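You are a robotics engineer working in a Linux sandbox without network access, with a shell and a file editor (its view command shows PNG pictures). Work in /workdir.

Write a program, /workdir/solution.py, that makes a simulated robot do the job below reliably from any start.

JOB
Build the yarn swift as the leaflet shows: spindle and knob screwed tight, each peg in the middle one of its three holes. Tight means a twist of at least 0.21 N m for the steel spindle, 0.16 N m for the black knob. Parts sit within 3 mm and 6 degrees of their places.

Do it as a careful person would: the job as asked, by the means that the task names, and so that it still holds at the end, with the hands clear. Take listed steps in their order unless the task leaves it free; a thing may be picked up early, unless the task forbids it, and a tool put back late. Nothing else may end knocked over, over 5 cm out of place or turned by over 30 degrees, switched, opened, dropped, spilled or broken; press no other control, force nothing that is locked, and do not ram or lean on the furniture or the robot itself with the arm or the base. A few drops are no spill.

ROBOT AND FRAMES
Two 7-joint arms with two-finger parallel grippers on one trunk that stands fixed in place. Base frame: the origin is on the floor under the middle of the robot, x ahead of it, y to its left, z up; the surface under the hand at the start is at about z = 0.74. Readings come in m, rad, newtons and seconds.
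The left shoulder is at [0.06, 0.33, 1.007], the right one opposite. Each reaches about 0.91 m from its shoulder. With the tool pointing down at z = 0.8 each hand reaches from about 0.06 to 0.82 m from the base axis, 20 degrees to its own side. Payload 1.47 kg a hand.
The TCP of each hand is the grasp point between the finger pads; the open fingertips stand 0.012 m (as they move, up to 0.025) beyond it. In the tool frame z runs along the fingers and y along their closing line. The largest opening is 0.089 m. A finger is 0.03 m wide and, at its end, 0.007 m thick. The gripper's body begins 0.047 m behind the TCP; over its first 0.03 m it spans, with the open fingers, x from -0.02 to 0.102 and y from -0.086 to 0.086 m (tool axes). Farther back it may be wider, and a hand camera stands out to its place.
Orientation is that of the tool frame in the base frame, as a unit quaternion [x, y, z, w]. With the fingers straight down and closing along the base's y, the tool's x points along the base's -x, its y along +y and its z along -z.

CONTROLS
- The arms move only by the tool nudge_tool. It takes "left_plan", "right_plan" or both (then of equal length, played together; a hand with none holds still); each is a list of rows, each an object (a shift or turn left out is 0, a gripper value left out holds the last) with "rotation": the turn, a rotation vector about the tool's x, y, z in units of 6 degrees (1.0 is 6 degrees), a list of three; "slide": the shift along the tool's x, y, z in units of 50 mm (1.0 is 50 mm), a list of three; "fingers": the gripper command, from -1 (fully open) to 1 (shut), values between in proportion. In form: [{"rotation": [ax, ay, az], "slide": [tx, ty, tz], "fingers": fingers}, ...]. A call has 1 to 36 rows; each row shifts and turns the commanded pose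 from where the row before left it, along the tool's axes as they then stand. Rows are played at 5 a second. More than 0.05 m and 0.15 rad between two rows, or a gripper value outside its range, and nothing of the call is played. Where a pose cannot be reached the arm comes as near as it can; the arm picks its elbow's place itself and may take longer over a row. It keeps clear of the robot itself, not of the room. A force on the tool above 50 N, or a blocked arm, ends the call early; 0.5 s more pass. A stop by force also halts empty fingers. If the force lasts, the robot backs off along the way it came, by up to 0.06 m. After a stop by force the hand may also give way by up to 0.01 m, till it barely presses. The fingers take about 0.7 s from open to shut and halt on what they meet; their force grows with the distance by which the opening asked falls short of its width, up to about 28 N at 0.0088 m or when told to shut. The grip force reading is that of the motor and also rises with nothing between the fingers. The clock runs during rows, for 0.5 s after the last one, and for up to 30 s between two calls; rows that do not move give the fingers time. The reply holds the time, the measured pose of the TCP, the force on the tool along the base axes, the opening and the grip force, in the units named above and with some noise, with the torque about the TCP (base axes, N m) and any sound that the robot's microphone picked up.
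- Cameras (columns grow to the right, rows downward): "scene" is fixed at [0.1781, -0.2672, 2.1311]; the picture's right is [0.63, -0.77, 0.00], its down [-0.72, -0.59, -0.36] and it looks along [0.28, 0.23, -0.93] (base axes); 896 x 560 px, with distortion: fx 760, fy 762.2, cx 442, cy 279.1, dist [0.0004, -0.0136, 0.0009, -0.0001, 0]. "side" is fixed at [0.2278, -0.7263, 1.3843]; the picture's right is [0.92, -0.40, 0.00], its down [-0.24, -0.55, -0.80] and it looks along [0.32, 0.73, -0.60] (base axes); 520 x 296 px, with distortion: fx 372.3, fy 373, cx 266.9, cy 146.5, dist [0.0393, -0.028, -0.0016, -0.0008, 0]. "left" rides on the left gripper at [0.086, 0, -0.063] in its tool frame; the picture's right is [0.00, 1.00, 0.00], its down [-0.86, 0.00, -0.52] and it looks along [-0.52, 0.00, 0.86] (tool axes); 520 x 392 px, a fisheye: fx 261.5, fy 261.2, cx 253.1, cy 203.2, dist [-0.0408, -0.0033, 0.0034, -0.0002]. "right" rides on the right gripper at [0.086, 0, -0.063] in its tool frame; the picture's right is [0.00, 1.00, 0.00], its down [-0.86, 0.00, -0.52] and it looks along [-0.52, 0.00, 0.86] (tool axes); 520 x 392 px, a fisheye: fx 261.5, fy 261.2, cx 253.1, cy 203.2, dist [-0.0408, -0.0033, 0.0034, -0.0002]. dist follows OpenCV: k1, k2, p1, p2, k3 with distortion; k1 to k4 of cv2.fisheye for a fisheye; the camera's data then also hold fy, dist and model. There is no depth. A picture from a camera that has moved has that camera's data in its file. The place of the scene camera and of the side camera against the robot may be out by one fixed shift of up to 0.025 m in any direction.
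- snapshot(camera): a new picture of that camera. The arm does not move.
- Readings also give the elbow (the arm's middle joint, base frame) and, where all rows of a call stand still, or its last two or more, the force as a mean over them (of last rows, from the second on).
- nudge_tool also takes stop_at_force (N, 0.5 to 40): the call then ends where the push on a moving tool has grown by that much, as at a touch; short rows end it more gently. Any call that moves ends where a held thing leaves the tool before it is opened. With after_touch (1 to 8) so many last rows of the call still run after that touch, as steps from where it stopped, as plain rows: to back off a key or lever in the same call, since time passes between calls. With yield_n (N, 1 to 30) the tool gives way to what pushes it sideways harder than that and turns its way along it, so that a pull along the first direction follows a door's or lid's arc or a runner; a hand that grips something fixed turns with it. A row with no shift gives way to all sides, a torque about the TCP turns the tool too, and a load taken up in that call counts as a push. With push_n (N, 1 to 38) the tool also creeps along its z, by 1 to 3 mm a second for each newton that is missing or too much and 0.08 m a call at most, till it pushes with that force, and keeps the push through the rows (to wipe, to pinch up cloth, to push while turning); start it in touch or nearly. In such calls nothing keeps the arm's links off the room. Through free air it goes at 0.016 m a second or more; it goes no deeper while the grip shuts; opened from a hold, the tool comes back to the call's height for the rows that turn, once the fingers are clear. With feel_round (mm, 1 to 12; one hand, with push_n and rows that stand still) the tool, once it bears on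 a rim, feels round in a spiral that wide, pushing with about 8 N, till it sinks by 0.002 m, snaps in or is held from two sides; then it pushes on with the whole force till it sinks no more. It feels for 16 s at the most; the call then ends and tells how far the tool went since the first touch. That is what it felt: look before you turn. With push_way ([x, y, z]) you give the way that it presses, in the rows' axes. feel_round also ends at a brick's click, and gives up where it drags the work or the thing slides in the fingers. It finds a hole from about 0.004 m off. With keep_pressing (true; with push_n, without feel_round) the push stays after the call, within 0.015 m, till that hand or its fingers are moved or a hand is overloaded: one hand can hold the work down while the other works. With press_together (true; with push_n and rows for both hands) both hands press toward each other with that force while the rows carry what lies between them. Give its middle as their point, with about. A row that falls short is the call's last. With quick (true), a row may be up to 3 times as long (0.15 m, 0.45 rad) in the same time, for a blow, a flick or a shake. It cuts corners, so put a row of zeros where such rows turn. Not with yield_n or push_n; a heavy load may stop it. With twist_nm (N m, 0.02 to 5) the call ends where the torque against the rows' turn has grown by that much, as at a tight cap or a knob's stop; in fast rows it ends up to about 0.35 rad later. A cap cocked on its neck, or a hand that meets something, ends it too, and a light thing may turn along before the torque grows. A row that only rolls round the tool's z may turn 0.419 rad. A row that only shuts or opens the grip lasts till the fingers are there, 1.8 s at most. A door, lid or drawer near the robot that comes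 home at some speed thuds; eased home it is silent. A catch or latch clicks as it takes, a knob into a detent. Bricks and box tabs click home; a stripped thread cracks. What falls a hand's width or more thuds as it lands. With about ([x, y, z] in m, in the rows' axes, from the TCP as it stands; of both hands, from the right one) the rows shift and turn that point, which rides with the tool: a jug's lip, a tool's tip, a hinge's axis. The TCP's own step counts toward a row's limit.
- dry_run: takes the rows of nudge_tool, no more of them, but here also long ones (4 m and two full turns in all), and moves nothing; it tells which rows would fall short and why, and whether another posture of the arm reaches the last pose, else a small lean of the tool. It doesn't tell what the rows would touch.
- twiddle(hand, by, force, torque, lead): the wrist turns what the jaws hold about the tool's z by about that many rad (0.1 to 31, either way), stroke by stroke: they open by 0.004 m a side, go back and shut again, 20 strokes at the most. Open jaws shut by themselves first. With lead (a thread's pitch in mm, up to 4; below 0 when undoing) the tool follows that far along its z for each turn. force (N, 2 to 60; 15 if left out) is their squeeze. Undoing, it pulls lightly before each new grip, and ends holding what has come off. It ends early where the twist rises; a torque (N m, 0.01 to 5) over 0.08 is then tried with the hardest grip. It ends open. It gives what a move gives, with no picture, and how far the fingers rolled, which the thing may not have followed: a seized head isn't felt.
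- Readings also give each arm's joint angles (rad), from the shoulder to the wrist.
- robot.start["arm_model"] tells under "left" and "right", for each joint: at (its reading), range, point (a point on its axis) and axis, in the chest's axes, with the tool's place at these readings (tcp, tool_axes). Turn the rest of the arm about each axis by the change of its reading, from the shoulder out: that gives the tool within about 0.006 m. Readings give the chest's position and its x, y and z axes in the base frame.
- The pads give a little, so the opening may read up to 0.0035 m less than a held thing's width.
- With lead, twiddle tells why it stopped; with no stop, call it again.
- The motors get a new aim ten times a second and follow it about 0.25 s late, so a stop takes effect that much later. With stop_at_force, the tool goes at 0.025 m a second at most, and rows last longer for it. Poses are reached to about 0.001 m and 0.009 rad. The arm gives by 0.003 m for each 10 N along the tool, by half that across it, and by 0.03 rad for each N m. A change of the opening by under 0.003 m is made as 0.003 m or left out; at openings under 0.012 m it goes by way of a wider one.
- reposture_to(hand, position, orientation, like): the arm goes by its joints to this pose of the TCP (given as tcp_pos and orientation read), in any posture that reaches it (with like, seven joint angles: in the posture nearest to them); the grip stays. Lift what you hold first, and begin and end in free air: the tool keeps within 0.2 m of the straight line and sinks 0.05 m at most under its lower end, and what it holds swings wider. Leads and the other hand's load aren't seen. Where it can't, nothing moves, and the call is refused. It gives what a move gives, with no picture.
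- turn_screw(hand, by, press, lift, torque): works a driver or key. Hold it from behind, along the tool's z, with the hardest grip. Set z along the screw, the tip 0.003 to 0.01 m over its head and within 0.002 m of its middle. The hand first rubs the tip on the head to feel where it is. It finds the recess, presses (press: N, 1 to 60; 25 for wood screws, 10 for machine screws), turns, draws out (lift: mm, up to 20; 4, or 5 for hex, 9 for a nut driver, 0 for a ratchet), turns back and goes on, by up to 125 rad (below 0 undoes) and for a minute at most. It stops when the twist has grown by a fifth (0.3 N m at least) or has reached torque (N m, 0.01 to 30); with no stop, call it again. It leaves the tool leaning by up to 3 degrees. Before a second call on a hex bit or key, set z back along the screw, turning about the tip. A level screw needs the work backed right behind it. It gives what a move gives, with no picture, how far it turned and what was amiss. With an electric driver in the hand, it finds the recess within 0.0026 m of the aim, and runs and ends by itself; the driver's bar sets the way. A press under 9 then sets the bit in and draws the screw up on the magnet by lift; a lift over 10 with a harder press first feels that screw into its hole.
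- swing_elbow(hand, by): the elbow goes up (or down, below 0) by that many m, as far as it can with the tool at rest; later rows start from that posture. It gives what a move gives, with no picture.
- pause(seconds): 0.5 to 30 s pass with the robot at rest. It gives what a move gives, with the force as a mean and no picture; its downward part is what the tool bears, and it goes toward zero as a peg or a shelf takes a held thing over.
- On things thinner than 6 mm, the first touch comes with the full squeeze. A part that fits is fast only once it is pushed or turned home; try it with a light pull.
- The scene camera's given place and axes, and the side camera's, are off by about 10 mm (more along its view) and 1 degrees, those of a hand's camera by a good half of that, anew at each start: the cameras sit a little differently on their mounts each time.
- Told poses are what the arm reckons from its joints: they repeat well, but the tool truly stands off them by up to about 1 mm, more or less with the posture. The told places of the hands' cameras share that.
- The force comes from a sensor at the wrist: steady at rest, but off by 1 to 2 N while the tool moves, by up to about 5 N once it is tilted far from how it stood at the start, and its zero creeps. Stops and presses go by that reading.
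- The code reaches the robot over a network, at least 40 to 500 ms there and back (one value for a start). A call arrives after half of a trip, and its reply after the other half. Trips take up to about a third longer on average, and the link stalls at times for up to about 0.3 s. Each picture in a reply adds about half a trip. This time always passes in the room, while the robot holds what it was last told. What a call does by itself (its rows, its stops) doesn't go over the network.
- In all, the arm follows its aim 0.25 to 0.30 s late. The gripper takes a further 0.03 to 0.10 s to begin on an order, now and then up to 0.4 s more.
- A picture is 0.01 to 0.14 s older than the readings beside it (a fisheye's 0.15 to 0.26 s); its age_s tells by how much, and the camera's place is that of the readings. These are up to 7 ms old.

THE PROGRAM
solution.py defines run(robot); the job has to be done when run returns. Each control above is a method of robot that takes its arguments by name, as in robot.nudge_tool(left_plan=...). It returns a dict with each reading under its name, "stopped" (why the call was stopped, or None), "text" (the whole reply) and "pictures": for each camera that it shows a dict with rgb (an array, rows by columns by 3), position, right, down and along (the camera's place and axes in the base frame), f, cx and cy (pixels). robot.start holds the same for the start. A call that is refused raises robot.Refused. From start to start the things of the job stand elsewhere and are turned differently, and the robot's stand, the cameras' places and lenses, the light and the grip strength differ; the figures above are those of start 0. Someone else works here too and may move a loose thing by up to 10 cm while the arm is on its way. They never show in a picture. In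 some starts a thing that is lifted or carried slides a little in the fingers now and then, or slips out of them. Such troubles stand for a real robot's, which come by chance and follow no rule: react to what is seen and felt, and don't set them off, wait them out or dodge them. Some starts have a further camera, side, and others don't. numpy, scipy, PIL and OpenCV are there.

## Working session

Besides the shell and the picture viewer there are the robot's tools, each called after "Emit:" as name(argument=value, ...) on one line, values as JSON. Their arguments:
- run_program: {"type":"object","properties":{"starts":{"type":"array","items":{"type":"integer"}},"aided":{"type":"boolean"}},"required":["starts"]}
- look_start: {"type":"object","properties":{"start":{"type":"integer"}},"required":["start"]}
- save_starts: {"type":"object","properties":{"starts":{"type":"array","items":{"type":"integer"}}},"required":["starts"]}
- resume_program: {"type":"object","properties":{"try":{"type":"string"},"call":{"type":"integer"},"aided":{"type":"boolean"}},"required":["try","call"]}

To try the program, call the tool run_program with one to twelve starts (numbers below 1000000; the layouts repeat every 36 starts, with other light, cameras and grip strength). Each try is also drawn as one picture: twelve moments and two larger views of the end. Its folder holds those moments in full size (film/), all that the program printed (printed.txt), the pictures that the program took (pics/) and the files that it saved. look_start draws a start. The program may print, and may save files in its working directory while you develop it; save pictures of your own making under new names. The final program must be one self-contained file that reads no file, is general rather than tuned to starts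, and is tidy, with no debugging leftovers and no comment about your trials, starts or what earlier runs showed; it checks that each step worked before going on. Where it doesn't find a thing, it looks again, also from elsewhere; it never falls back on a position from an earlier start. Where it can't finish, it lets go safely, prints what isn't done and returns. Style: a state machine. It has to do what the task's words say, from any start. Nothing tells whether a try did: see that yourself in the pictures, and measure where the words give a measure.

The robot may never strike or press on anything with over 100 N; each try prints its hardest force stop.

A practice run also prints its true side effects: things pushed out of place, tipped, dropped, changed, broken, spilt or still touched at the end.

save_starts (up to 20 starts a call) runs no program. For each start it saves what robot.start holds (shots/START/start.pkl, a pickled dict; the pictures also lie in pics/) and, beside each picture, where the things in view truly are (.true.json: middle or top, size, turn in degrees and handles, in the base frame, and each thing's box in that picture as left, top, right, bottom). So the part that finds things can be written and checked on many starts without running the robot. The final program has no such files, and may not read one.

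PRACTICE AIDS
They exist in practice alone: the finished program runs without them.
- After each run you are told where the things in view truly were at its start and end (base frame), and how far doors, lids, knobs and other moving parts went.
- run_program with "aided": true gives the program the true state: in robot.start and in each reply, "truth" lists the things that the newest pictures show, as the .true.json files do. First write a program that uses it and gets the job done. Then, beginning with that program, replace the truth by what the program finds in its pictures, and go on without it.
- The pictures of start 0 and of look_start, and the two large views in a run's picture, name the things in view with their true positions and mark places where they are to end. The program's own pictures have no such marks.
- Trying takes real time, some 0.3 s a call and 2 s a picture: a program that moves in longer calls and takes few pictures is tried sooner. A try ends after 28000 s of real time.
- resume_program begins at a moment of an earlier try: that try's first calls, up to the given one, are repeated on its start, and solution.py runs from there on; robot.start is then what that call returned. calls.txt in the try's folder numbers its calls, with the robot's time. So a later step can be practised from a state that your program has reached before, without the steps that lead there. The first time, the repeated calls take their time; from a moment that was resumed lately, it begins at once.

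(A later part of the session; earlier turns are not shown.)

View /workdir/tmp/m.png

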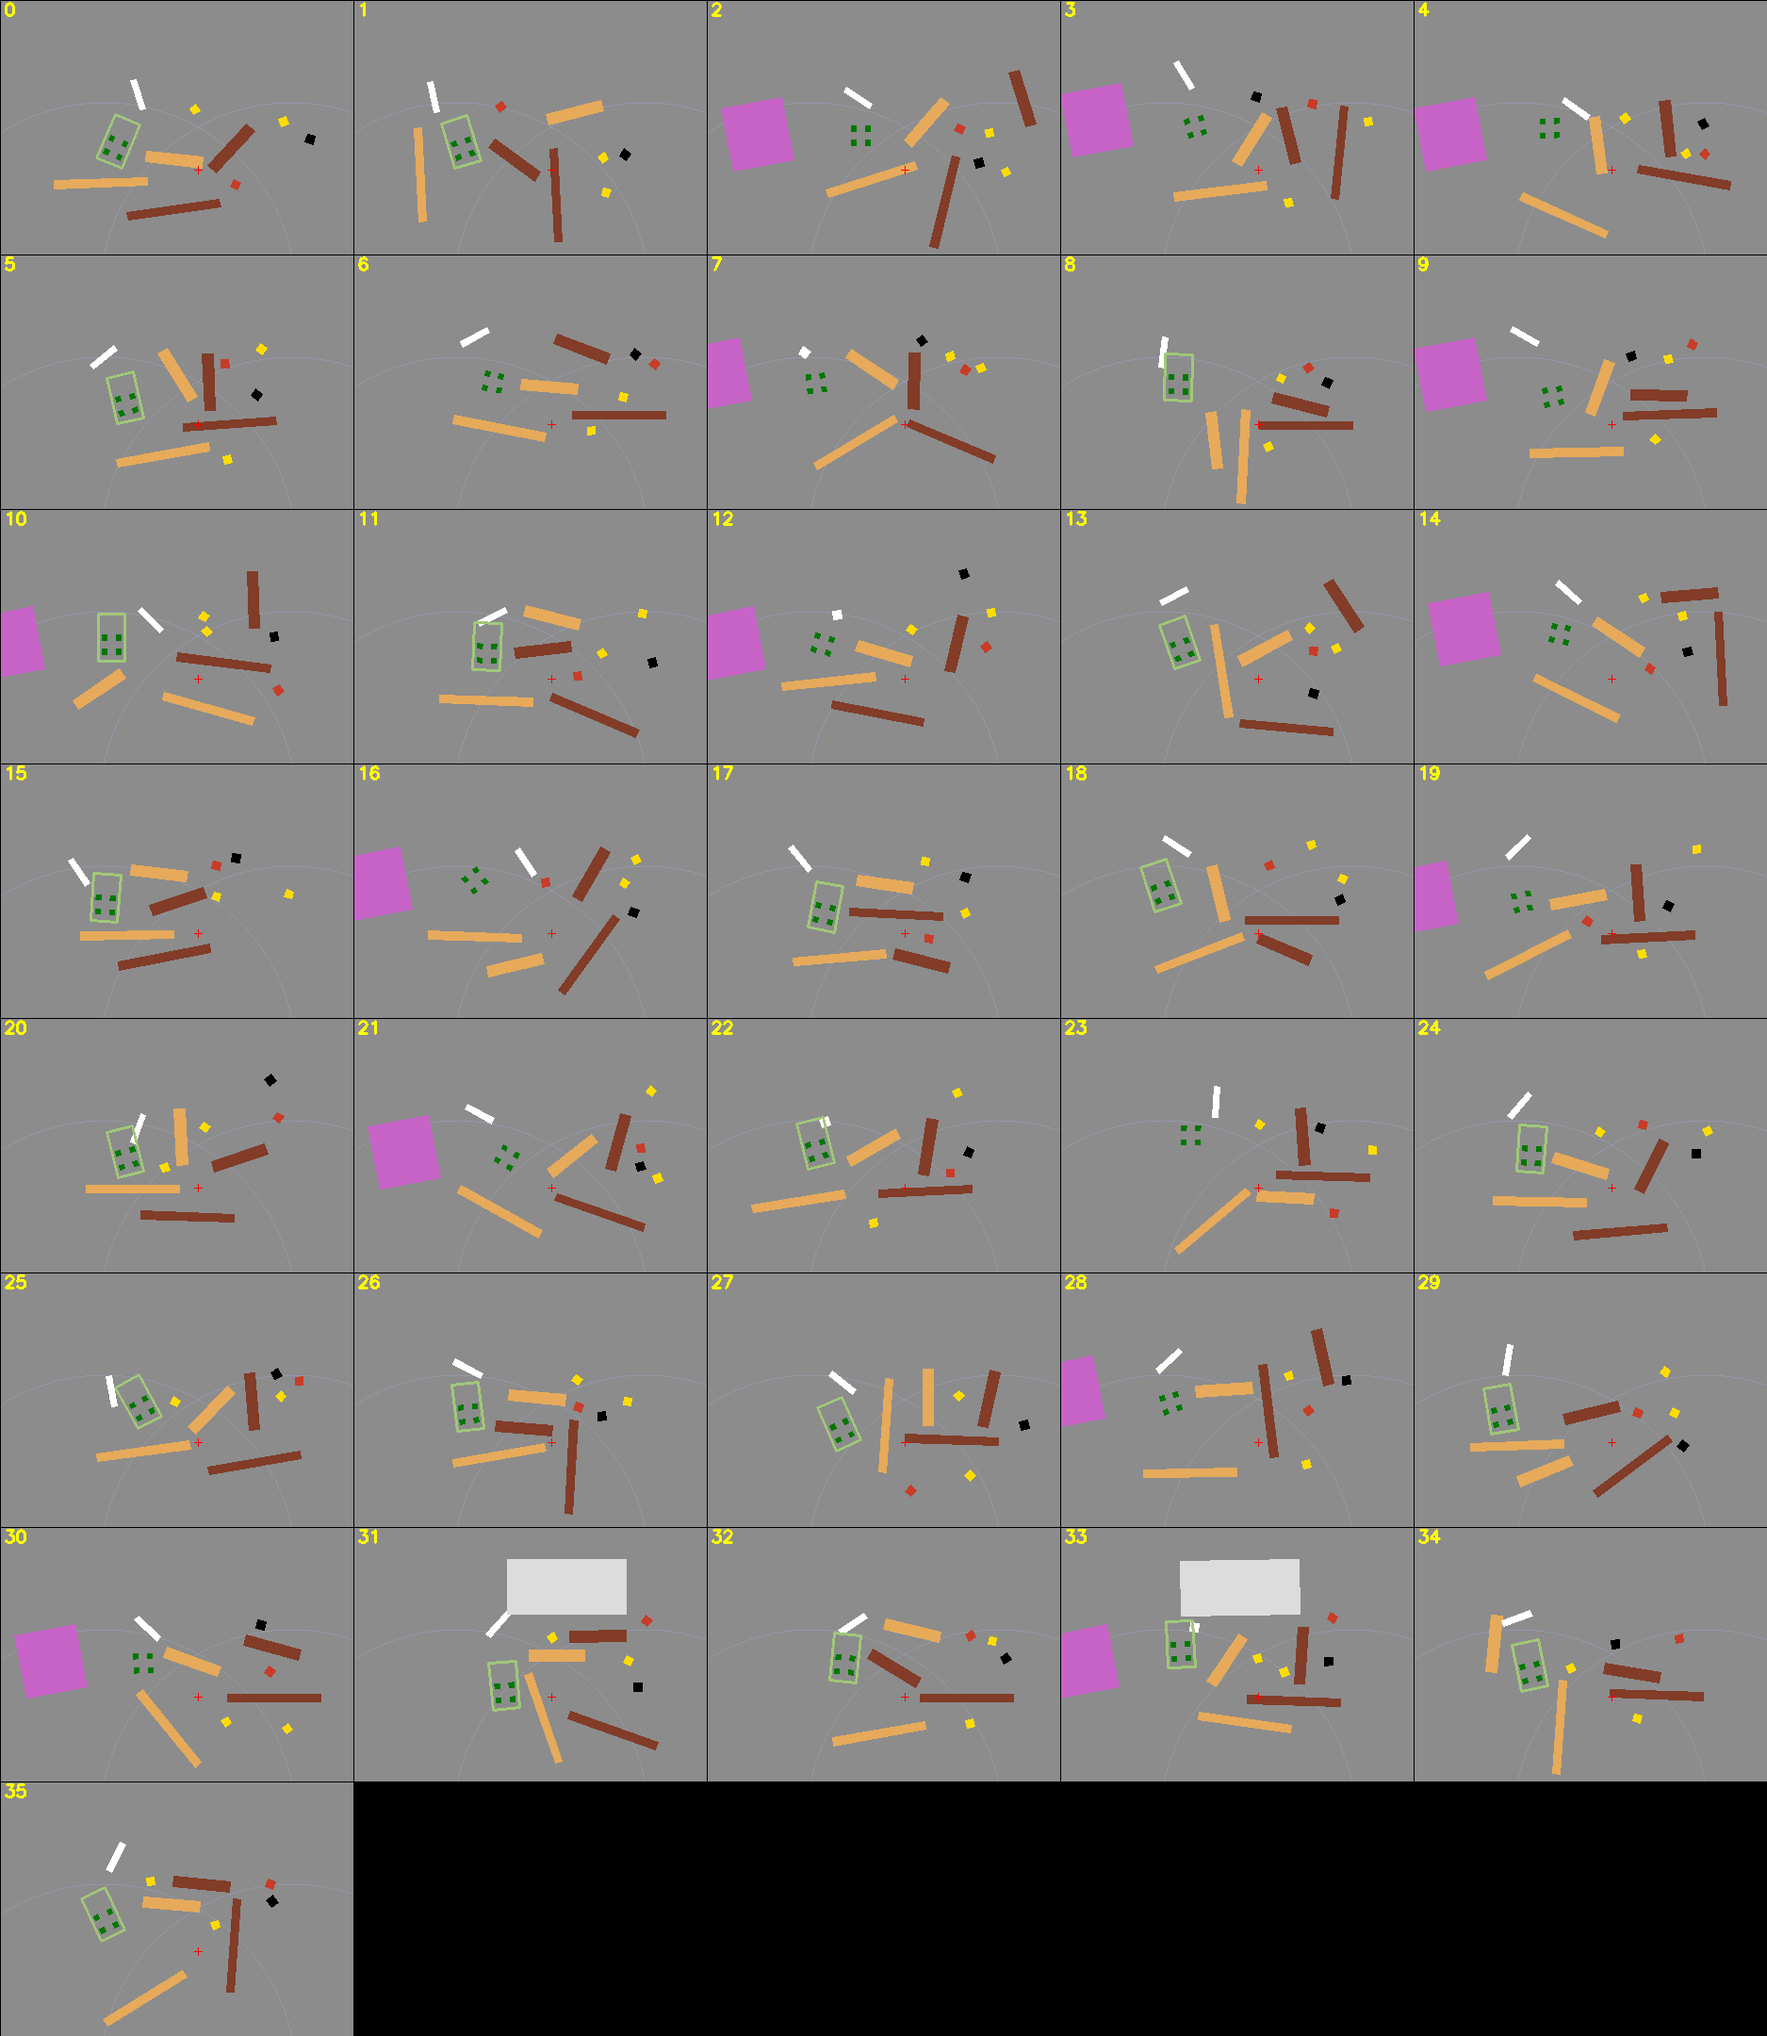

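```bash
cd /workdir && for d in 005 006 007 008 009; do echo == $d; sed -n '/^def run/,$p' runs/${d}_start3/solution.py; done | cut -c1-330
```

```text
== 005
def run(robot):
    x=X(robot)
    try:
        x.jump('right',[0.5,-0.15,1.0],Rdown(194)); x.jump('left',[0.5,0.35,1.0],Rdown(180))
        p=np.array([0.6207,-0.1087,0.768])-0.04*U(14)
        x.go('right',p+0.06*Z,Rdown(194),fingers=fcmd(0.06)); x.shot('right','pre')
        x.go('right',p,step=0.02); x.shot('right','at')
        x.still('right',1,1.0); rep(x,'right','grip')
        x.go('right',p+0.04*Z,step=0.01); x.shot('right','held'); rep(x,'right','lift')
        p=np.array([0.6066,0.023,0.768])-0.04*U(58.4)
        x.go('right',p+0.04*Z,Rdown(238.4),step=0.02); x.shot('right','over'); rep(x,'right')
        x.go('right',p+0.028*Z,Rdown(238.4),step=0.02); x.shot('right','over')
        x.go('right',p-0.003*Z,Rdown(238.4),step=0.002,stop_at_force=4); rep(x,'right','down'); x.shot('right','in'); rep(x,'right')
        x.still('right',1,fcmd(0.06)); x.go('right',x.pose('right')[0]+0.1*Z); x.shot('right','after'); tr(x,'beech foot','walnut foot')
        x.go('right',[0.45,-0.2,0.95])
        a=np.array([0.8158,0.2095,0.7435])-[0.8475,0.3124,0.7595]; a/=np.linalg.norm(a); c=np.array([0.8475,0.3124,0.7595])+0.029*a
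        z=np.array([np.sin(0.3),0,-np.cos(0.3)]); z-=a*(z@a); R=frame(z,-a); z=R[:,2]
        p=c-z*0.018
        x.jump('left',p-0.12*z,R); x.go('left',p-0.05*z,R,fingers=fcmd(0.045)); x.shot('left','pre')
        x.go('left',p,R,step=0.004,stop_at_force=4); rep(x,'left'); x.still('left',1,1.0); rep(x,'left','grip'); x.shot('left','at')
        x.go('left',p+0.03*Z,R,step=0.01); x.go('left',p+[-0.05,0,0.14],R,step=0.02); x.shot('left','held'); rep(x,'left','lift')
        a=np.array([0,-1,1])/2**.5; R=frame([0,-1,-1],-a); c=np.array([0.52,0.05,0.89])
        x.go('left',c-0.018*R[:,2],R,step=0.025); x.shot('left','held'); rep(x,'left')
        R2=frame(-a,[1,0,0]); p=c+a*(0.079-0.008)
        x.jump('right',p+0.12*a,R2); x.go('right',p+0.05*a,R2,fingers=fcmd(0.03)); x.shot('right','hand'); x.shot('left','hand')
        x.go('right',p,R2,step=0.01,stop_at_force=4); rep(x,'right'); x.shot('right','hand'); x.shot('left','hand')
        x.still('right',1,1.0); rep(x,'right','grip'); rep(x,'left')
        x.still('left',1,fcmd(0.06)); x.go('left',x.pose('left')[0]-0.06*R[:,2]); x.shot('right','got'); x.shot('left','got'); rep(x,'right')
        x.go('left',[0.45,0.25,0.95],Rdown(240))
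        x.go('right',[0.6066,0.023,0.766+0.1+0.01],Rdown(160),step=0.02); x.shot('right','over'); rep(x,'right'); tr(x,'steel spindle','beech foot','walnut foot')
    finally:
        x.save()
== 006
def run(robot):
    x=X(robot)
    try:
        c=np.array([0.6066,0.023,0.766])
        x.go('right',c+0.104*Z,Rdown(160),step=0.004); x.still('right'); rep(x,'right')
        x.go('right',c+0.075*Z,Rdown(160),step=0.002,stop_at_force=4); rep(x,'right','down'); x.shot('right','in'); rep(x,'right'); tr(x,'steel spindle','beech foot','walnut foot')
        # left holds the beech foot's end
        R=Rdown(148.4+180,0); p=c+0.082*U(148.4)+0.002*Z
        R=frame([0.55*U(148.4-180)[0],0.55*U(148.4-180)[1],-0.83],U(148.4-180)); p=c+0.078*U(148.4)-0.008*Z-0.014*R[:,2]
        R=frame(R[:,2],-R[:,0])
        x.jump('left',p-0.12*R[:,2],R); x.go('left',p-0.05*R[:,2],R,fingers=fcmd(0.06)); x.go('left',p,R,step=0.005,stop_at_force=5); rep(x,'left'); x.still('left',1,1.0); rep(x,'left'); x.shot('left','hold')
        for k in range(3):
            r=x.call('twiddle',hand='right',by=12,force=28,torque=0.3,lead=1.25); rep(x,'right','twiddle'); rep(x,'left'); print(r.keys()); tr(x,'steel spindle','beech foot','walnut foot'); x.shot('left','tw'); x.shot('right','tw')
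    finally:
        x.save()
== 007
def run(robot):
    x=X(robot)
    try:
        print(x.last['right_joint angles'])
        x.go('right',x.pose('right')[0],Rdown(200))
        x.still('right',1,1.0); rep(x,'right','grip'); print(x.last['right_joint angles'])
        for k in range(14):
            roll(x,'right',0.15,2,2); rep(x,'right','roll'); rep(x,'left'); 
            if k%2: tr(x,'steel spindle')
        x.still('right',1,fcmd(0.016)); rep(x,'right')
        r=x.call('twiddle',hand='right',by=3,force=60,torque=0.3,lead=1.25); rep(x,'right','twiddle'); tr(x,'steel spindle')
    finally:
        x.save()
== 008
def run(robot):
    x=X(robot)
    try:
        x.go('right',x.pose('right')[0],Rdown(200))
        x.still('right',1,1.0); rep(x,'right','grip')
        for t in (0.05,0.08,0.12,0.16,0.2):
            roll(x,'right',0.4,4,twist_nm=t); rep(x,'right','shaft %.2f'%t)
        x.still('right',1,fcmd(0.045)); x.go('right',x.pose('right')[0]+0.06*Z)
        c=np.array([0.6069,0.0229,0.7715]); th=np.radians(40)
        d=U(-80); z=-d*np.sin(th)-Z*np.cos(th); R=frame(z,Z); p=c-R@[-0.008,0,0.023]
        x.go('right',p+0.1*Z,R); x.go('right',p-0.05*z+0.01*Z,R); x.shot('right','pre'); x.go('right',p,R,step=0.005,stop_at_force=4); rep(x,'right','at')
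        x.still('right',1,1.0); rep(x,'right','grip'); x.shot('right','collar'); x.shot('left','collar')
        for k in range(16):
            turn(x,'right',c,0.06,2); rep(x,'right','turn'); x.call('pause',seconds=0.5); rep(x,'right','rest'); tr(x,'steel spindle')
    finally:
        x.save()
== 009
def run(robot):
    x=X(robot); T=0.0246
    try:
        c=np.array([0.6068,0.0228,0])
        x.still('left',1,fcmd(0.06)); x.go('left',x.pose('left')[0]+[-0.03,0.03,0.15]); x.go('left',[0.42,0.3,0.98],Rdown(200))
        h='right'
        R=frame([0.3,0.14,-1],[0.9,0.42,0]); pick(x,h,np.array([0.758,0.0065,0.754])-0.015*R[:,2],R,0.03)
        put(x,h,np.array([0.46,-0.17,0.754])-0.015*R[:,2],R,0.03,0.01)
        pick(x,h,[0.733,-0.1927,0.752+T],Rdown(240),0.028); put(x,h,c+(0.782+0.012+T)*Z,Rdown(200),0.028,0.076); tr(x,'wooden spacer')
        pick(x,h,[0.3824,-0.1074,0.7415+T],Rdown(200),0.027); put(x,h,c+(0.808+0.0015+T)*Z,Rdown(200),0.027,0.05); tr(x,'brass bearing ring')
        x.go(h,[0.45,-0.25,0.98])
        h='left'
        pick(x,h,np.array([0.4224,0.134,0.742+T])-0.035*U(-83.45),Rdown(-83.45+180),0.028); put(x,h,c-0.035*U(-45)+(0.816+0.002+T)*Z,Rdown(135),0.028,0.042); tr(x,'beech arm')
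        x.go(h,[0.42,0.3,0.98])
        h='right'
        pick(x,h,np.array([0.5597,-0.2874,0.742+T])-0.04*U(-5.85),Rdown(174.15),0.028); put(x,h,c-0.04*U(45)+(0.816+0.002+T)*Z,Rdown(225),0.028,0.042); tr(x,'beech arm','walnut arm')
        pick(x,h,[0.671,-0.3881,0.7415+T],Rdown(200),0.027); put(x,h,c+(0.834+0.0015+T)*Z,Rdown(200),0.027,0.025); tr(x,'brass bearing ring')
        pick(x,h,[0.46,-0.17,0.748+T],Rdown(200),0.03); put(x,h,c+(0.843+0.008+T)*Z,Rdown(200),0.03,0.016,release=False); x.shot(h,'on'); tr(x,'black knob'); x.call('pause',seconds=0.5)
    finally:
        x.save()
```

```bash
cd /workdir && grep -E ">>|^      \[|TRUTH steel|twiddle" runs/006_start3/printed.txt | cut -c1-420 | tail -22; echo; grep -E ">>|^      \[" runs/008_start3/printed.txt | cut -c1-260 | head -16; echo; sed -n '/^def run/,$p' runs/010_start3/solution.py | cut -c1-300;  grep -E ">>|^      \[|TRUTH|twiddle" runs/010_start3/printed.txt | cut -c1-330 | tail -24
```

```text
  >>  p [0.607, 0.0231, 0.8526] F [0.2, -0.1, 0.5] [0.2, -0.14, 0.44] M [0.01, -0.01, -0.01] w 0.008 g 28.0 stop None
  TRUTH steel spindle [0.608, 0.022, 0.806] 46.0 0 {'foot_top_z': [0.752, 0.86]}
  >>  p [0.5332, 0.0681, 0.7691] F [0.0, 0.0, 0.3] None M [0.01, 0.01, 0.01] w 0.0604 g 0.1 stop None
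  >>  p [0.5331, 0.0679, 0.7691] F [-0.2, -0.5, 0.7] [-0.23, -0.13, 0.54] M [0.03, -0.05, 0.04] w 0.038 g 28.0 stop None
twiddle real 53.29 t 138.8 pics [] stopped None
  >> twiddle p [0.6063, 0.0227, 0.8493] F [0.1, 0.0, 0.1] [0.06, 0.03, 0.02] M [0.0, 0.01, 0.0] w 0.014 g 0.1 stop None
      ['fingers rolled: 12.008', 'strokes: 6']
  >>  p [0.5329, 0.068, 0.7689] F [0.2, -0.3, 0.3] [0.54, -0.3, 0.84] M [0.02, 0.01, -0.07] w 0.038 g 27.5 stop None
      ['fingers rolled: 12.008', 'strokes: 6']
  TRUTH steel spindle [0.607, 0.022, 0.804] 87.0 0 {'foot_top_z': [0.75, 0.858]}
twiddle real 45.04 t 181.0 pics [] stopped None
  >> twiddle p [0.6067, 0.0231, 0.8464] F [-0.2, -0.1, 0.1] [-0.23, -0.07, 0.08] M [0.02, -0.04, 0.01] w 0.014 g 0.1 stop None
      ['fingers rolled: 12.008', 'strokes: 5']
  >>  p [0.5329, 0.068, 0.7689] F [0.1, -0.6, 1.0] [0.3, -0.34, 0.71] M [0.17, 0.19, -0.01] w 0.038 g 27.5 stop None
      ['fingers rolled: 12.008', 'strokes: 5']
  TRUTH steel spindle [0.607, 0.022, 0.801] 122.0 0 {'foot_top_z': [0.747, 0.855]}
twiddle real 53.95 t 231.5 pics [] stopped None
  >> twiddle p [0.6069, 0.0233, 0.8436] F [0.0, 0.1, 0.4] [-0.11, 0.01, 0.34] M [-0.01, 0.0, 0.0] w 0.014 g 0.0 stop None
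      ['fingers rolled: 12.008', 'strokes: 5']
  >>  p [0.5331, 0.0682, 0.7689] F [0.2, 0.6, 0.3] [0.39, 0.48, 0.29] M [0.12, 0.07, 0.01] w 0.038 g 27.6 stop None
      ['fingers rolled: 12.008', 'strokes: 5']
  TRUTH steel spindle [0.607, 0.023, 0.799] -135.0 0 {'foot_top_z': [0.745, 0.853]}

  >> grip p [0.6064, 0.023, 0.8435] F [0.0, -1.0, 0.4] [-0.03, -0.55, 0.43] M [-0.01, -0.08, 0.04] w 0.008 g 27.6 stop None
  >> shaft 0.05 p [0.6063, 0.0231, 0.8435] F [0.2, -0.4, 0.3] None M [0.02, 0.01, -0.04] w 0.008 g 27.8 stop stopped in row 2 (right hand): the torque grew by the amount asked; the commanded pose is now the measured one
      ['stopped in row 2 (right hand): the torque grew by the amount asked; the commanded pose is now the measured one']
  >> shaft 0.08 p [0.6062, 0.0232, 0.8435] F [0.0, 0.3, 0.4] None M [-0.04, -0.02, -0.04] w 0.0076 g 27.6 stop stopped in row 4 (right hand): the torque grew by the amount asked; the commanded pose is now the measured one
      ['stopped in row 4 (right hand): the torque grew by the amount asked; the commanded pose is now the measured one']
  >> shaft 0.12 p [0.6062, 0.0234, 0.8434] F [0.1, -0.1, 0.0] None M [0.01, 0.02, 0.01] w 0.008 g 28.1 stop None
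  >> shaft 0.16 p [0.6066, 0.0232, 0.8434] F [0.1, 0.0, 0.0] None M [0.0, -0.01, 0.02] w 0.008 g 28.1 stop None
  >> shaft 0.20 p [0.6063, 0.0228, 0.8434] F [0.3, 0.1, 0.4] None M [-0.03, -0.03, 0.02] w 0.008 g 27.8 stop None
  >> at p [0.6083, 0.014, 0.7947] F [0.4, -0.1, 0.2] None M [-0.02, 0.03, 0.06] w 0.0452 g 0.0 stop None
  >> grip p [0.6086, 0.0142, 0.7953] F [1.4, -1.4, 2.4] [0.5, -0.82, 1.49] M [-0.02, 0.03, 0.04] w 0.0292 g 27.6 stop None
  >> turn p [0.6078, 0.0139, 0.7953] F [0.5, -1.3, 2.8] None M [-0.05, -0.02, 0.15] w 0.0292 g 27.7 stop None
  >> rest p [0.6078, 0.0138, 0.7953] F [0.1, -1.0, 2.9] [0.04, -1.52, 3.2] M [-0.02, -0.16, -0.01] w 0.0292 g 27.8 stop None
  >> turn p [0.6074, 0.0132, 0.7955] F [-0.3, -2.5, 3.5] None M [-0.11, -0.02, 0.14] w 0.0292 g 27.9 stop None
  >> rest p [0.6074, 0.0134, 0.7955] F [-1.0, -3.2, 4.1] [-0.68, -2.76, 3.75] M [-0.03, 0.07, 0.18] w 0.0292 g 27.3 stop None
  >> turn p [0.6068, 0.0134, 0.7949] F [-1.3, -3.0, 3.6] None M [0.01, 0.05, 0.12] w 0.0292 g 28.0 stop None
  >> rest p [0.6069, 0.0135, 0.7949] F [-0.5, -1.9, 2.5] [-0.95, -2.41, 3.14] M [-0.05, -0.19, -0.01] w 0.0292 g 28.4 stop None

def run(robot):
    x=X(robot); T=0.0246; h='right'
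    try:
        x.go('left',[0.42,0.3,0.98])
        for k in range(8):
            j=x.last["right_joint angles"][6]; rad=min(4.0,2.8-j) if False else 2.5
            r=x.call('nudge_tool',right_plan=[{'rotation':[0,0,rad/10/np.radians(6)]}]*10,push_n=3,twist_nm=0.12); rep(x,h,'stroke'); print(r['right_joint angles']); tr(x,'black knob','beech foot','steel spindle')
            if r['stopped']:
                for t in (0.15,0.2,0.25):
                    x.call('nudge_tool',right_plan=[{'rotation':[0,0,0.3]}]*6,push_n=15,twist_nm=t); rep(x,h,'tight %.2f'%t); tr(x,'black knob','beech foot','steel spindle')
                break
            x.still(h,1,fcmd(0.04)); roll(x,h,-5.0 if k==0 else -rad,13); x.still(h,1,1.0); rep(x,h,'regrip')
            if k==0:
                r=x.call('nudge_tool',right_plan=[{'rotation':[0,0,rad/10/np.radians(6)]}]*10,push_n=3,twist_nm=0.12); rep(x,h,'stroke')
        x.still(h,1,fcmd(0.045)); x.go(h,x.pose(h)[0]+0.08*Z); x.shot(h,'after'); x.go(h,[0.45,-0.25,0.98])
        h='left'; R=Rdown(239); p=np.array([0.6213,0.2395,0.766+0.012+0.025])
        x.jump(h,np.r_[p[:2],0.97],R); x.go(h,p+0.08*Z,R,fingers=fcmd(0.03)); x.shot(h,'pre')
        x.go(h,p,R,step=0.005,stop_at_force=4); rep(x,h,'at'); x.still(h,1,1.0); rep(x,h,'grip'); x.shot(h,'at')
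        for k in range(5):
            x.go(h,p+0.004*(k+1)*Z,R,step=0.002); rep(x,h,'pull')
        x.go(h,p+0.12*Z,R,step=0.02); x.shot(h,'held'); rep(x,h,'lifted'); tr(x,'wooden peg','peg block','walnut arm')
        x.go(h,[0.45,0.2,0.93],R); x.shot(h,'held'); x.go(h,[0.50,-0.03,0.90],Rdown(200)); x.shot(h,'held'); x.call('pause',seconds=0.5)
    finally:
        x.save()
  >> stroke p [0.6068, 0.0228, 0.8716] F [-0.7, 0.0, 2.9] None M [-0.02, 0.02, -0.01] w 0.03 g 27.3 stop None
  TRUTH beech foot [0.607, 0.023, 0.753] 148.0 0 {'foot_top_z': [0.74, 0.766]}
  TRUTH steel spindle [0.607, 0.023, 0.799] -136.0 0 {'foot_top_z': [0.745, 0.853]}
  TRUTH black knob [0.607, 0.023, 0.857] -176.0 0 {'foot_top_z': [0.847, 0.867]}
  >> regrip p [0.6067, 0.0226, 0.8704] F [0.3, 0.1, 0.7] [0.21, 0.16, 0.67] M [-0.05, 0.04, -0.01] w 0.0296 g 27.7 stop None
  >> stroke p [0.607, 0.0228, 0.8698] F [-0.4, -0.4, 2.5] None M [0.08, 0.03, -0.02] w 0.0296 g 28.0 stop None
  TRUTH beech foot [0.607, 0.022, 0.753] 147.0 0 {'foot_top_z': [0.74, 0.766]}
  TRUTH steel spindle [0.607, 0.022, 0.799] -136.0 0 {'foot_top_z': [0.745, 0.853]}
  TRUTH black knob [0.607, 0.022, 0.856] 40.0 0 {'foot_top_z': [0.846, 0.866]}
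  >> regrip p [0.6069, 0.0226, 0.8692] F [0.3, -0.3, 1.0] [0.12, -0.12, 0.68] M [-0.01, 0.03, 0.0] w 0.0296 g 28.4 stop None
  >> at p [0.6204, 0.2401, 0.8032] F [0.4, 0.2, 0.2] None M [-0.03, 0.05, -0.02] w 0.0296 g 0.0 stop None
  >> grip p [0.6205, 0.2401, 0.8034] F [0.7, -0.1, 0.2] [0.54, 0.05, 0.24] M [-0.03, 0.02, -0.03] w 0.0136 g 28.1 stop None
  >> pull p [0.6217, 0.239, 0.8068] F [0.3, 0.2, 0.0] None M [-0.03, 0.03, -0.03] w 0.0136 g 27.2 stop None
  >> pull p [0.621, 0.2396, 0.8106] F [0.2, 0.2, 0.2] None M [-0.03, 0.02, -0.04] w 0.0136 g 27.7 stop None
  >> pull p [0.6215, 0.2394, 0.8153] F [0.3, 0.3, 0.1] None M [-0.05, 0.02, -0.03] w 0.0136 g 27.9 stop None
  >> pull p [0.621, 0.2392, 0.8193] F [0.3, 0.2, 0.2] None M [-0.04, 0.03, -0.03] w 0.0136 g 28.1 stop None
  >> pull p [0.6214, 0.2403, 0.8228] F [0.2, 0.2, 0.1] None M [-0.03, 0.03, -0.03] w 0.0136 g 27.7 stop None
  >> lifted p [0.6207, 0.2394, 0.923] F [0.1, 0.2, 0.2] [0.17, 0.24, 0.19] M [-0.03, 0.0, -0.03] w 0.0136 g 27.4 stop None
  TRUTH walnut arm [0.65, -0.254, 0.749] 173.0 0 {'foot_top_z': [0.74, 0.758]}
  TRUTH wooden peg [0.62, 0.239, 0.917] 104.0 0 {'foot_top_z': [0.87, 0.964]}
  TRUTH wooden peg [0.633, 0.191, 0.798] 104.0 0 {'foot_top_z': [0.751, 0.845]}
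  TRUTH wooden peg [0.669, 0.251, 0.798] 104.0 0 {'foot_top_z': [0.751, 0.845]}
  TRUTH wooden peg [0.681, 0.202, 0.798] 104.0 0 {'foot_top_z': [0.751, 0.845]}
  TRUTH peg block [0.675, 0.227, 0.753] -76.0 0 {'foot_top_z': [0.74, 0.766]}
```

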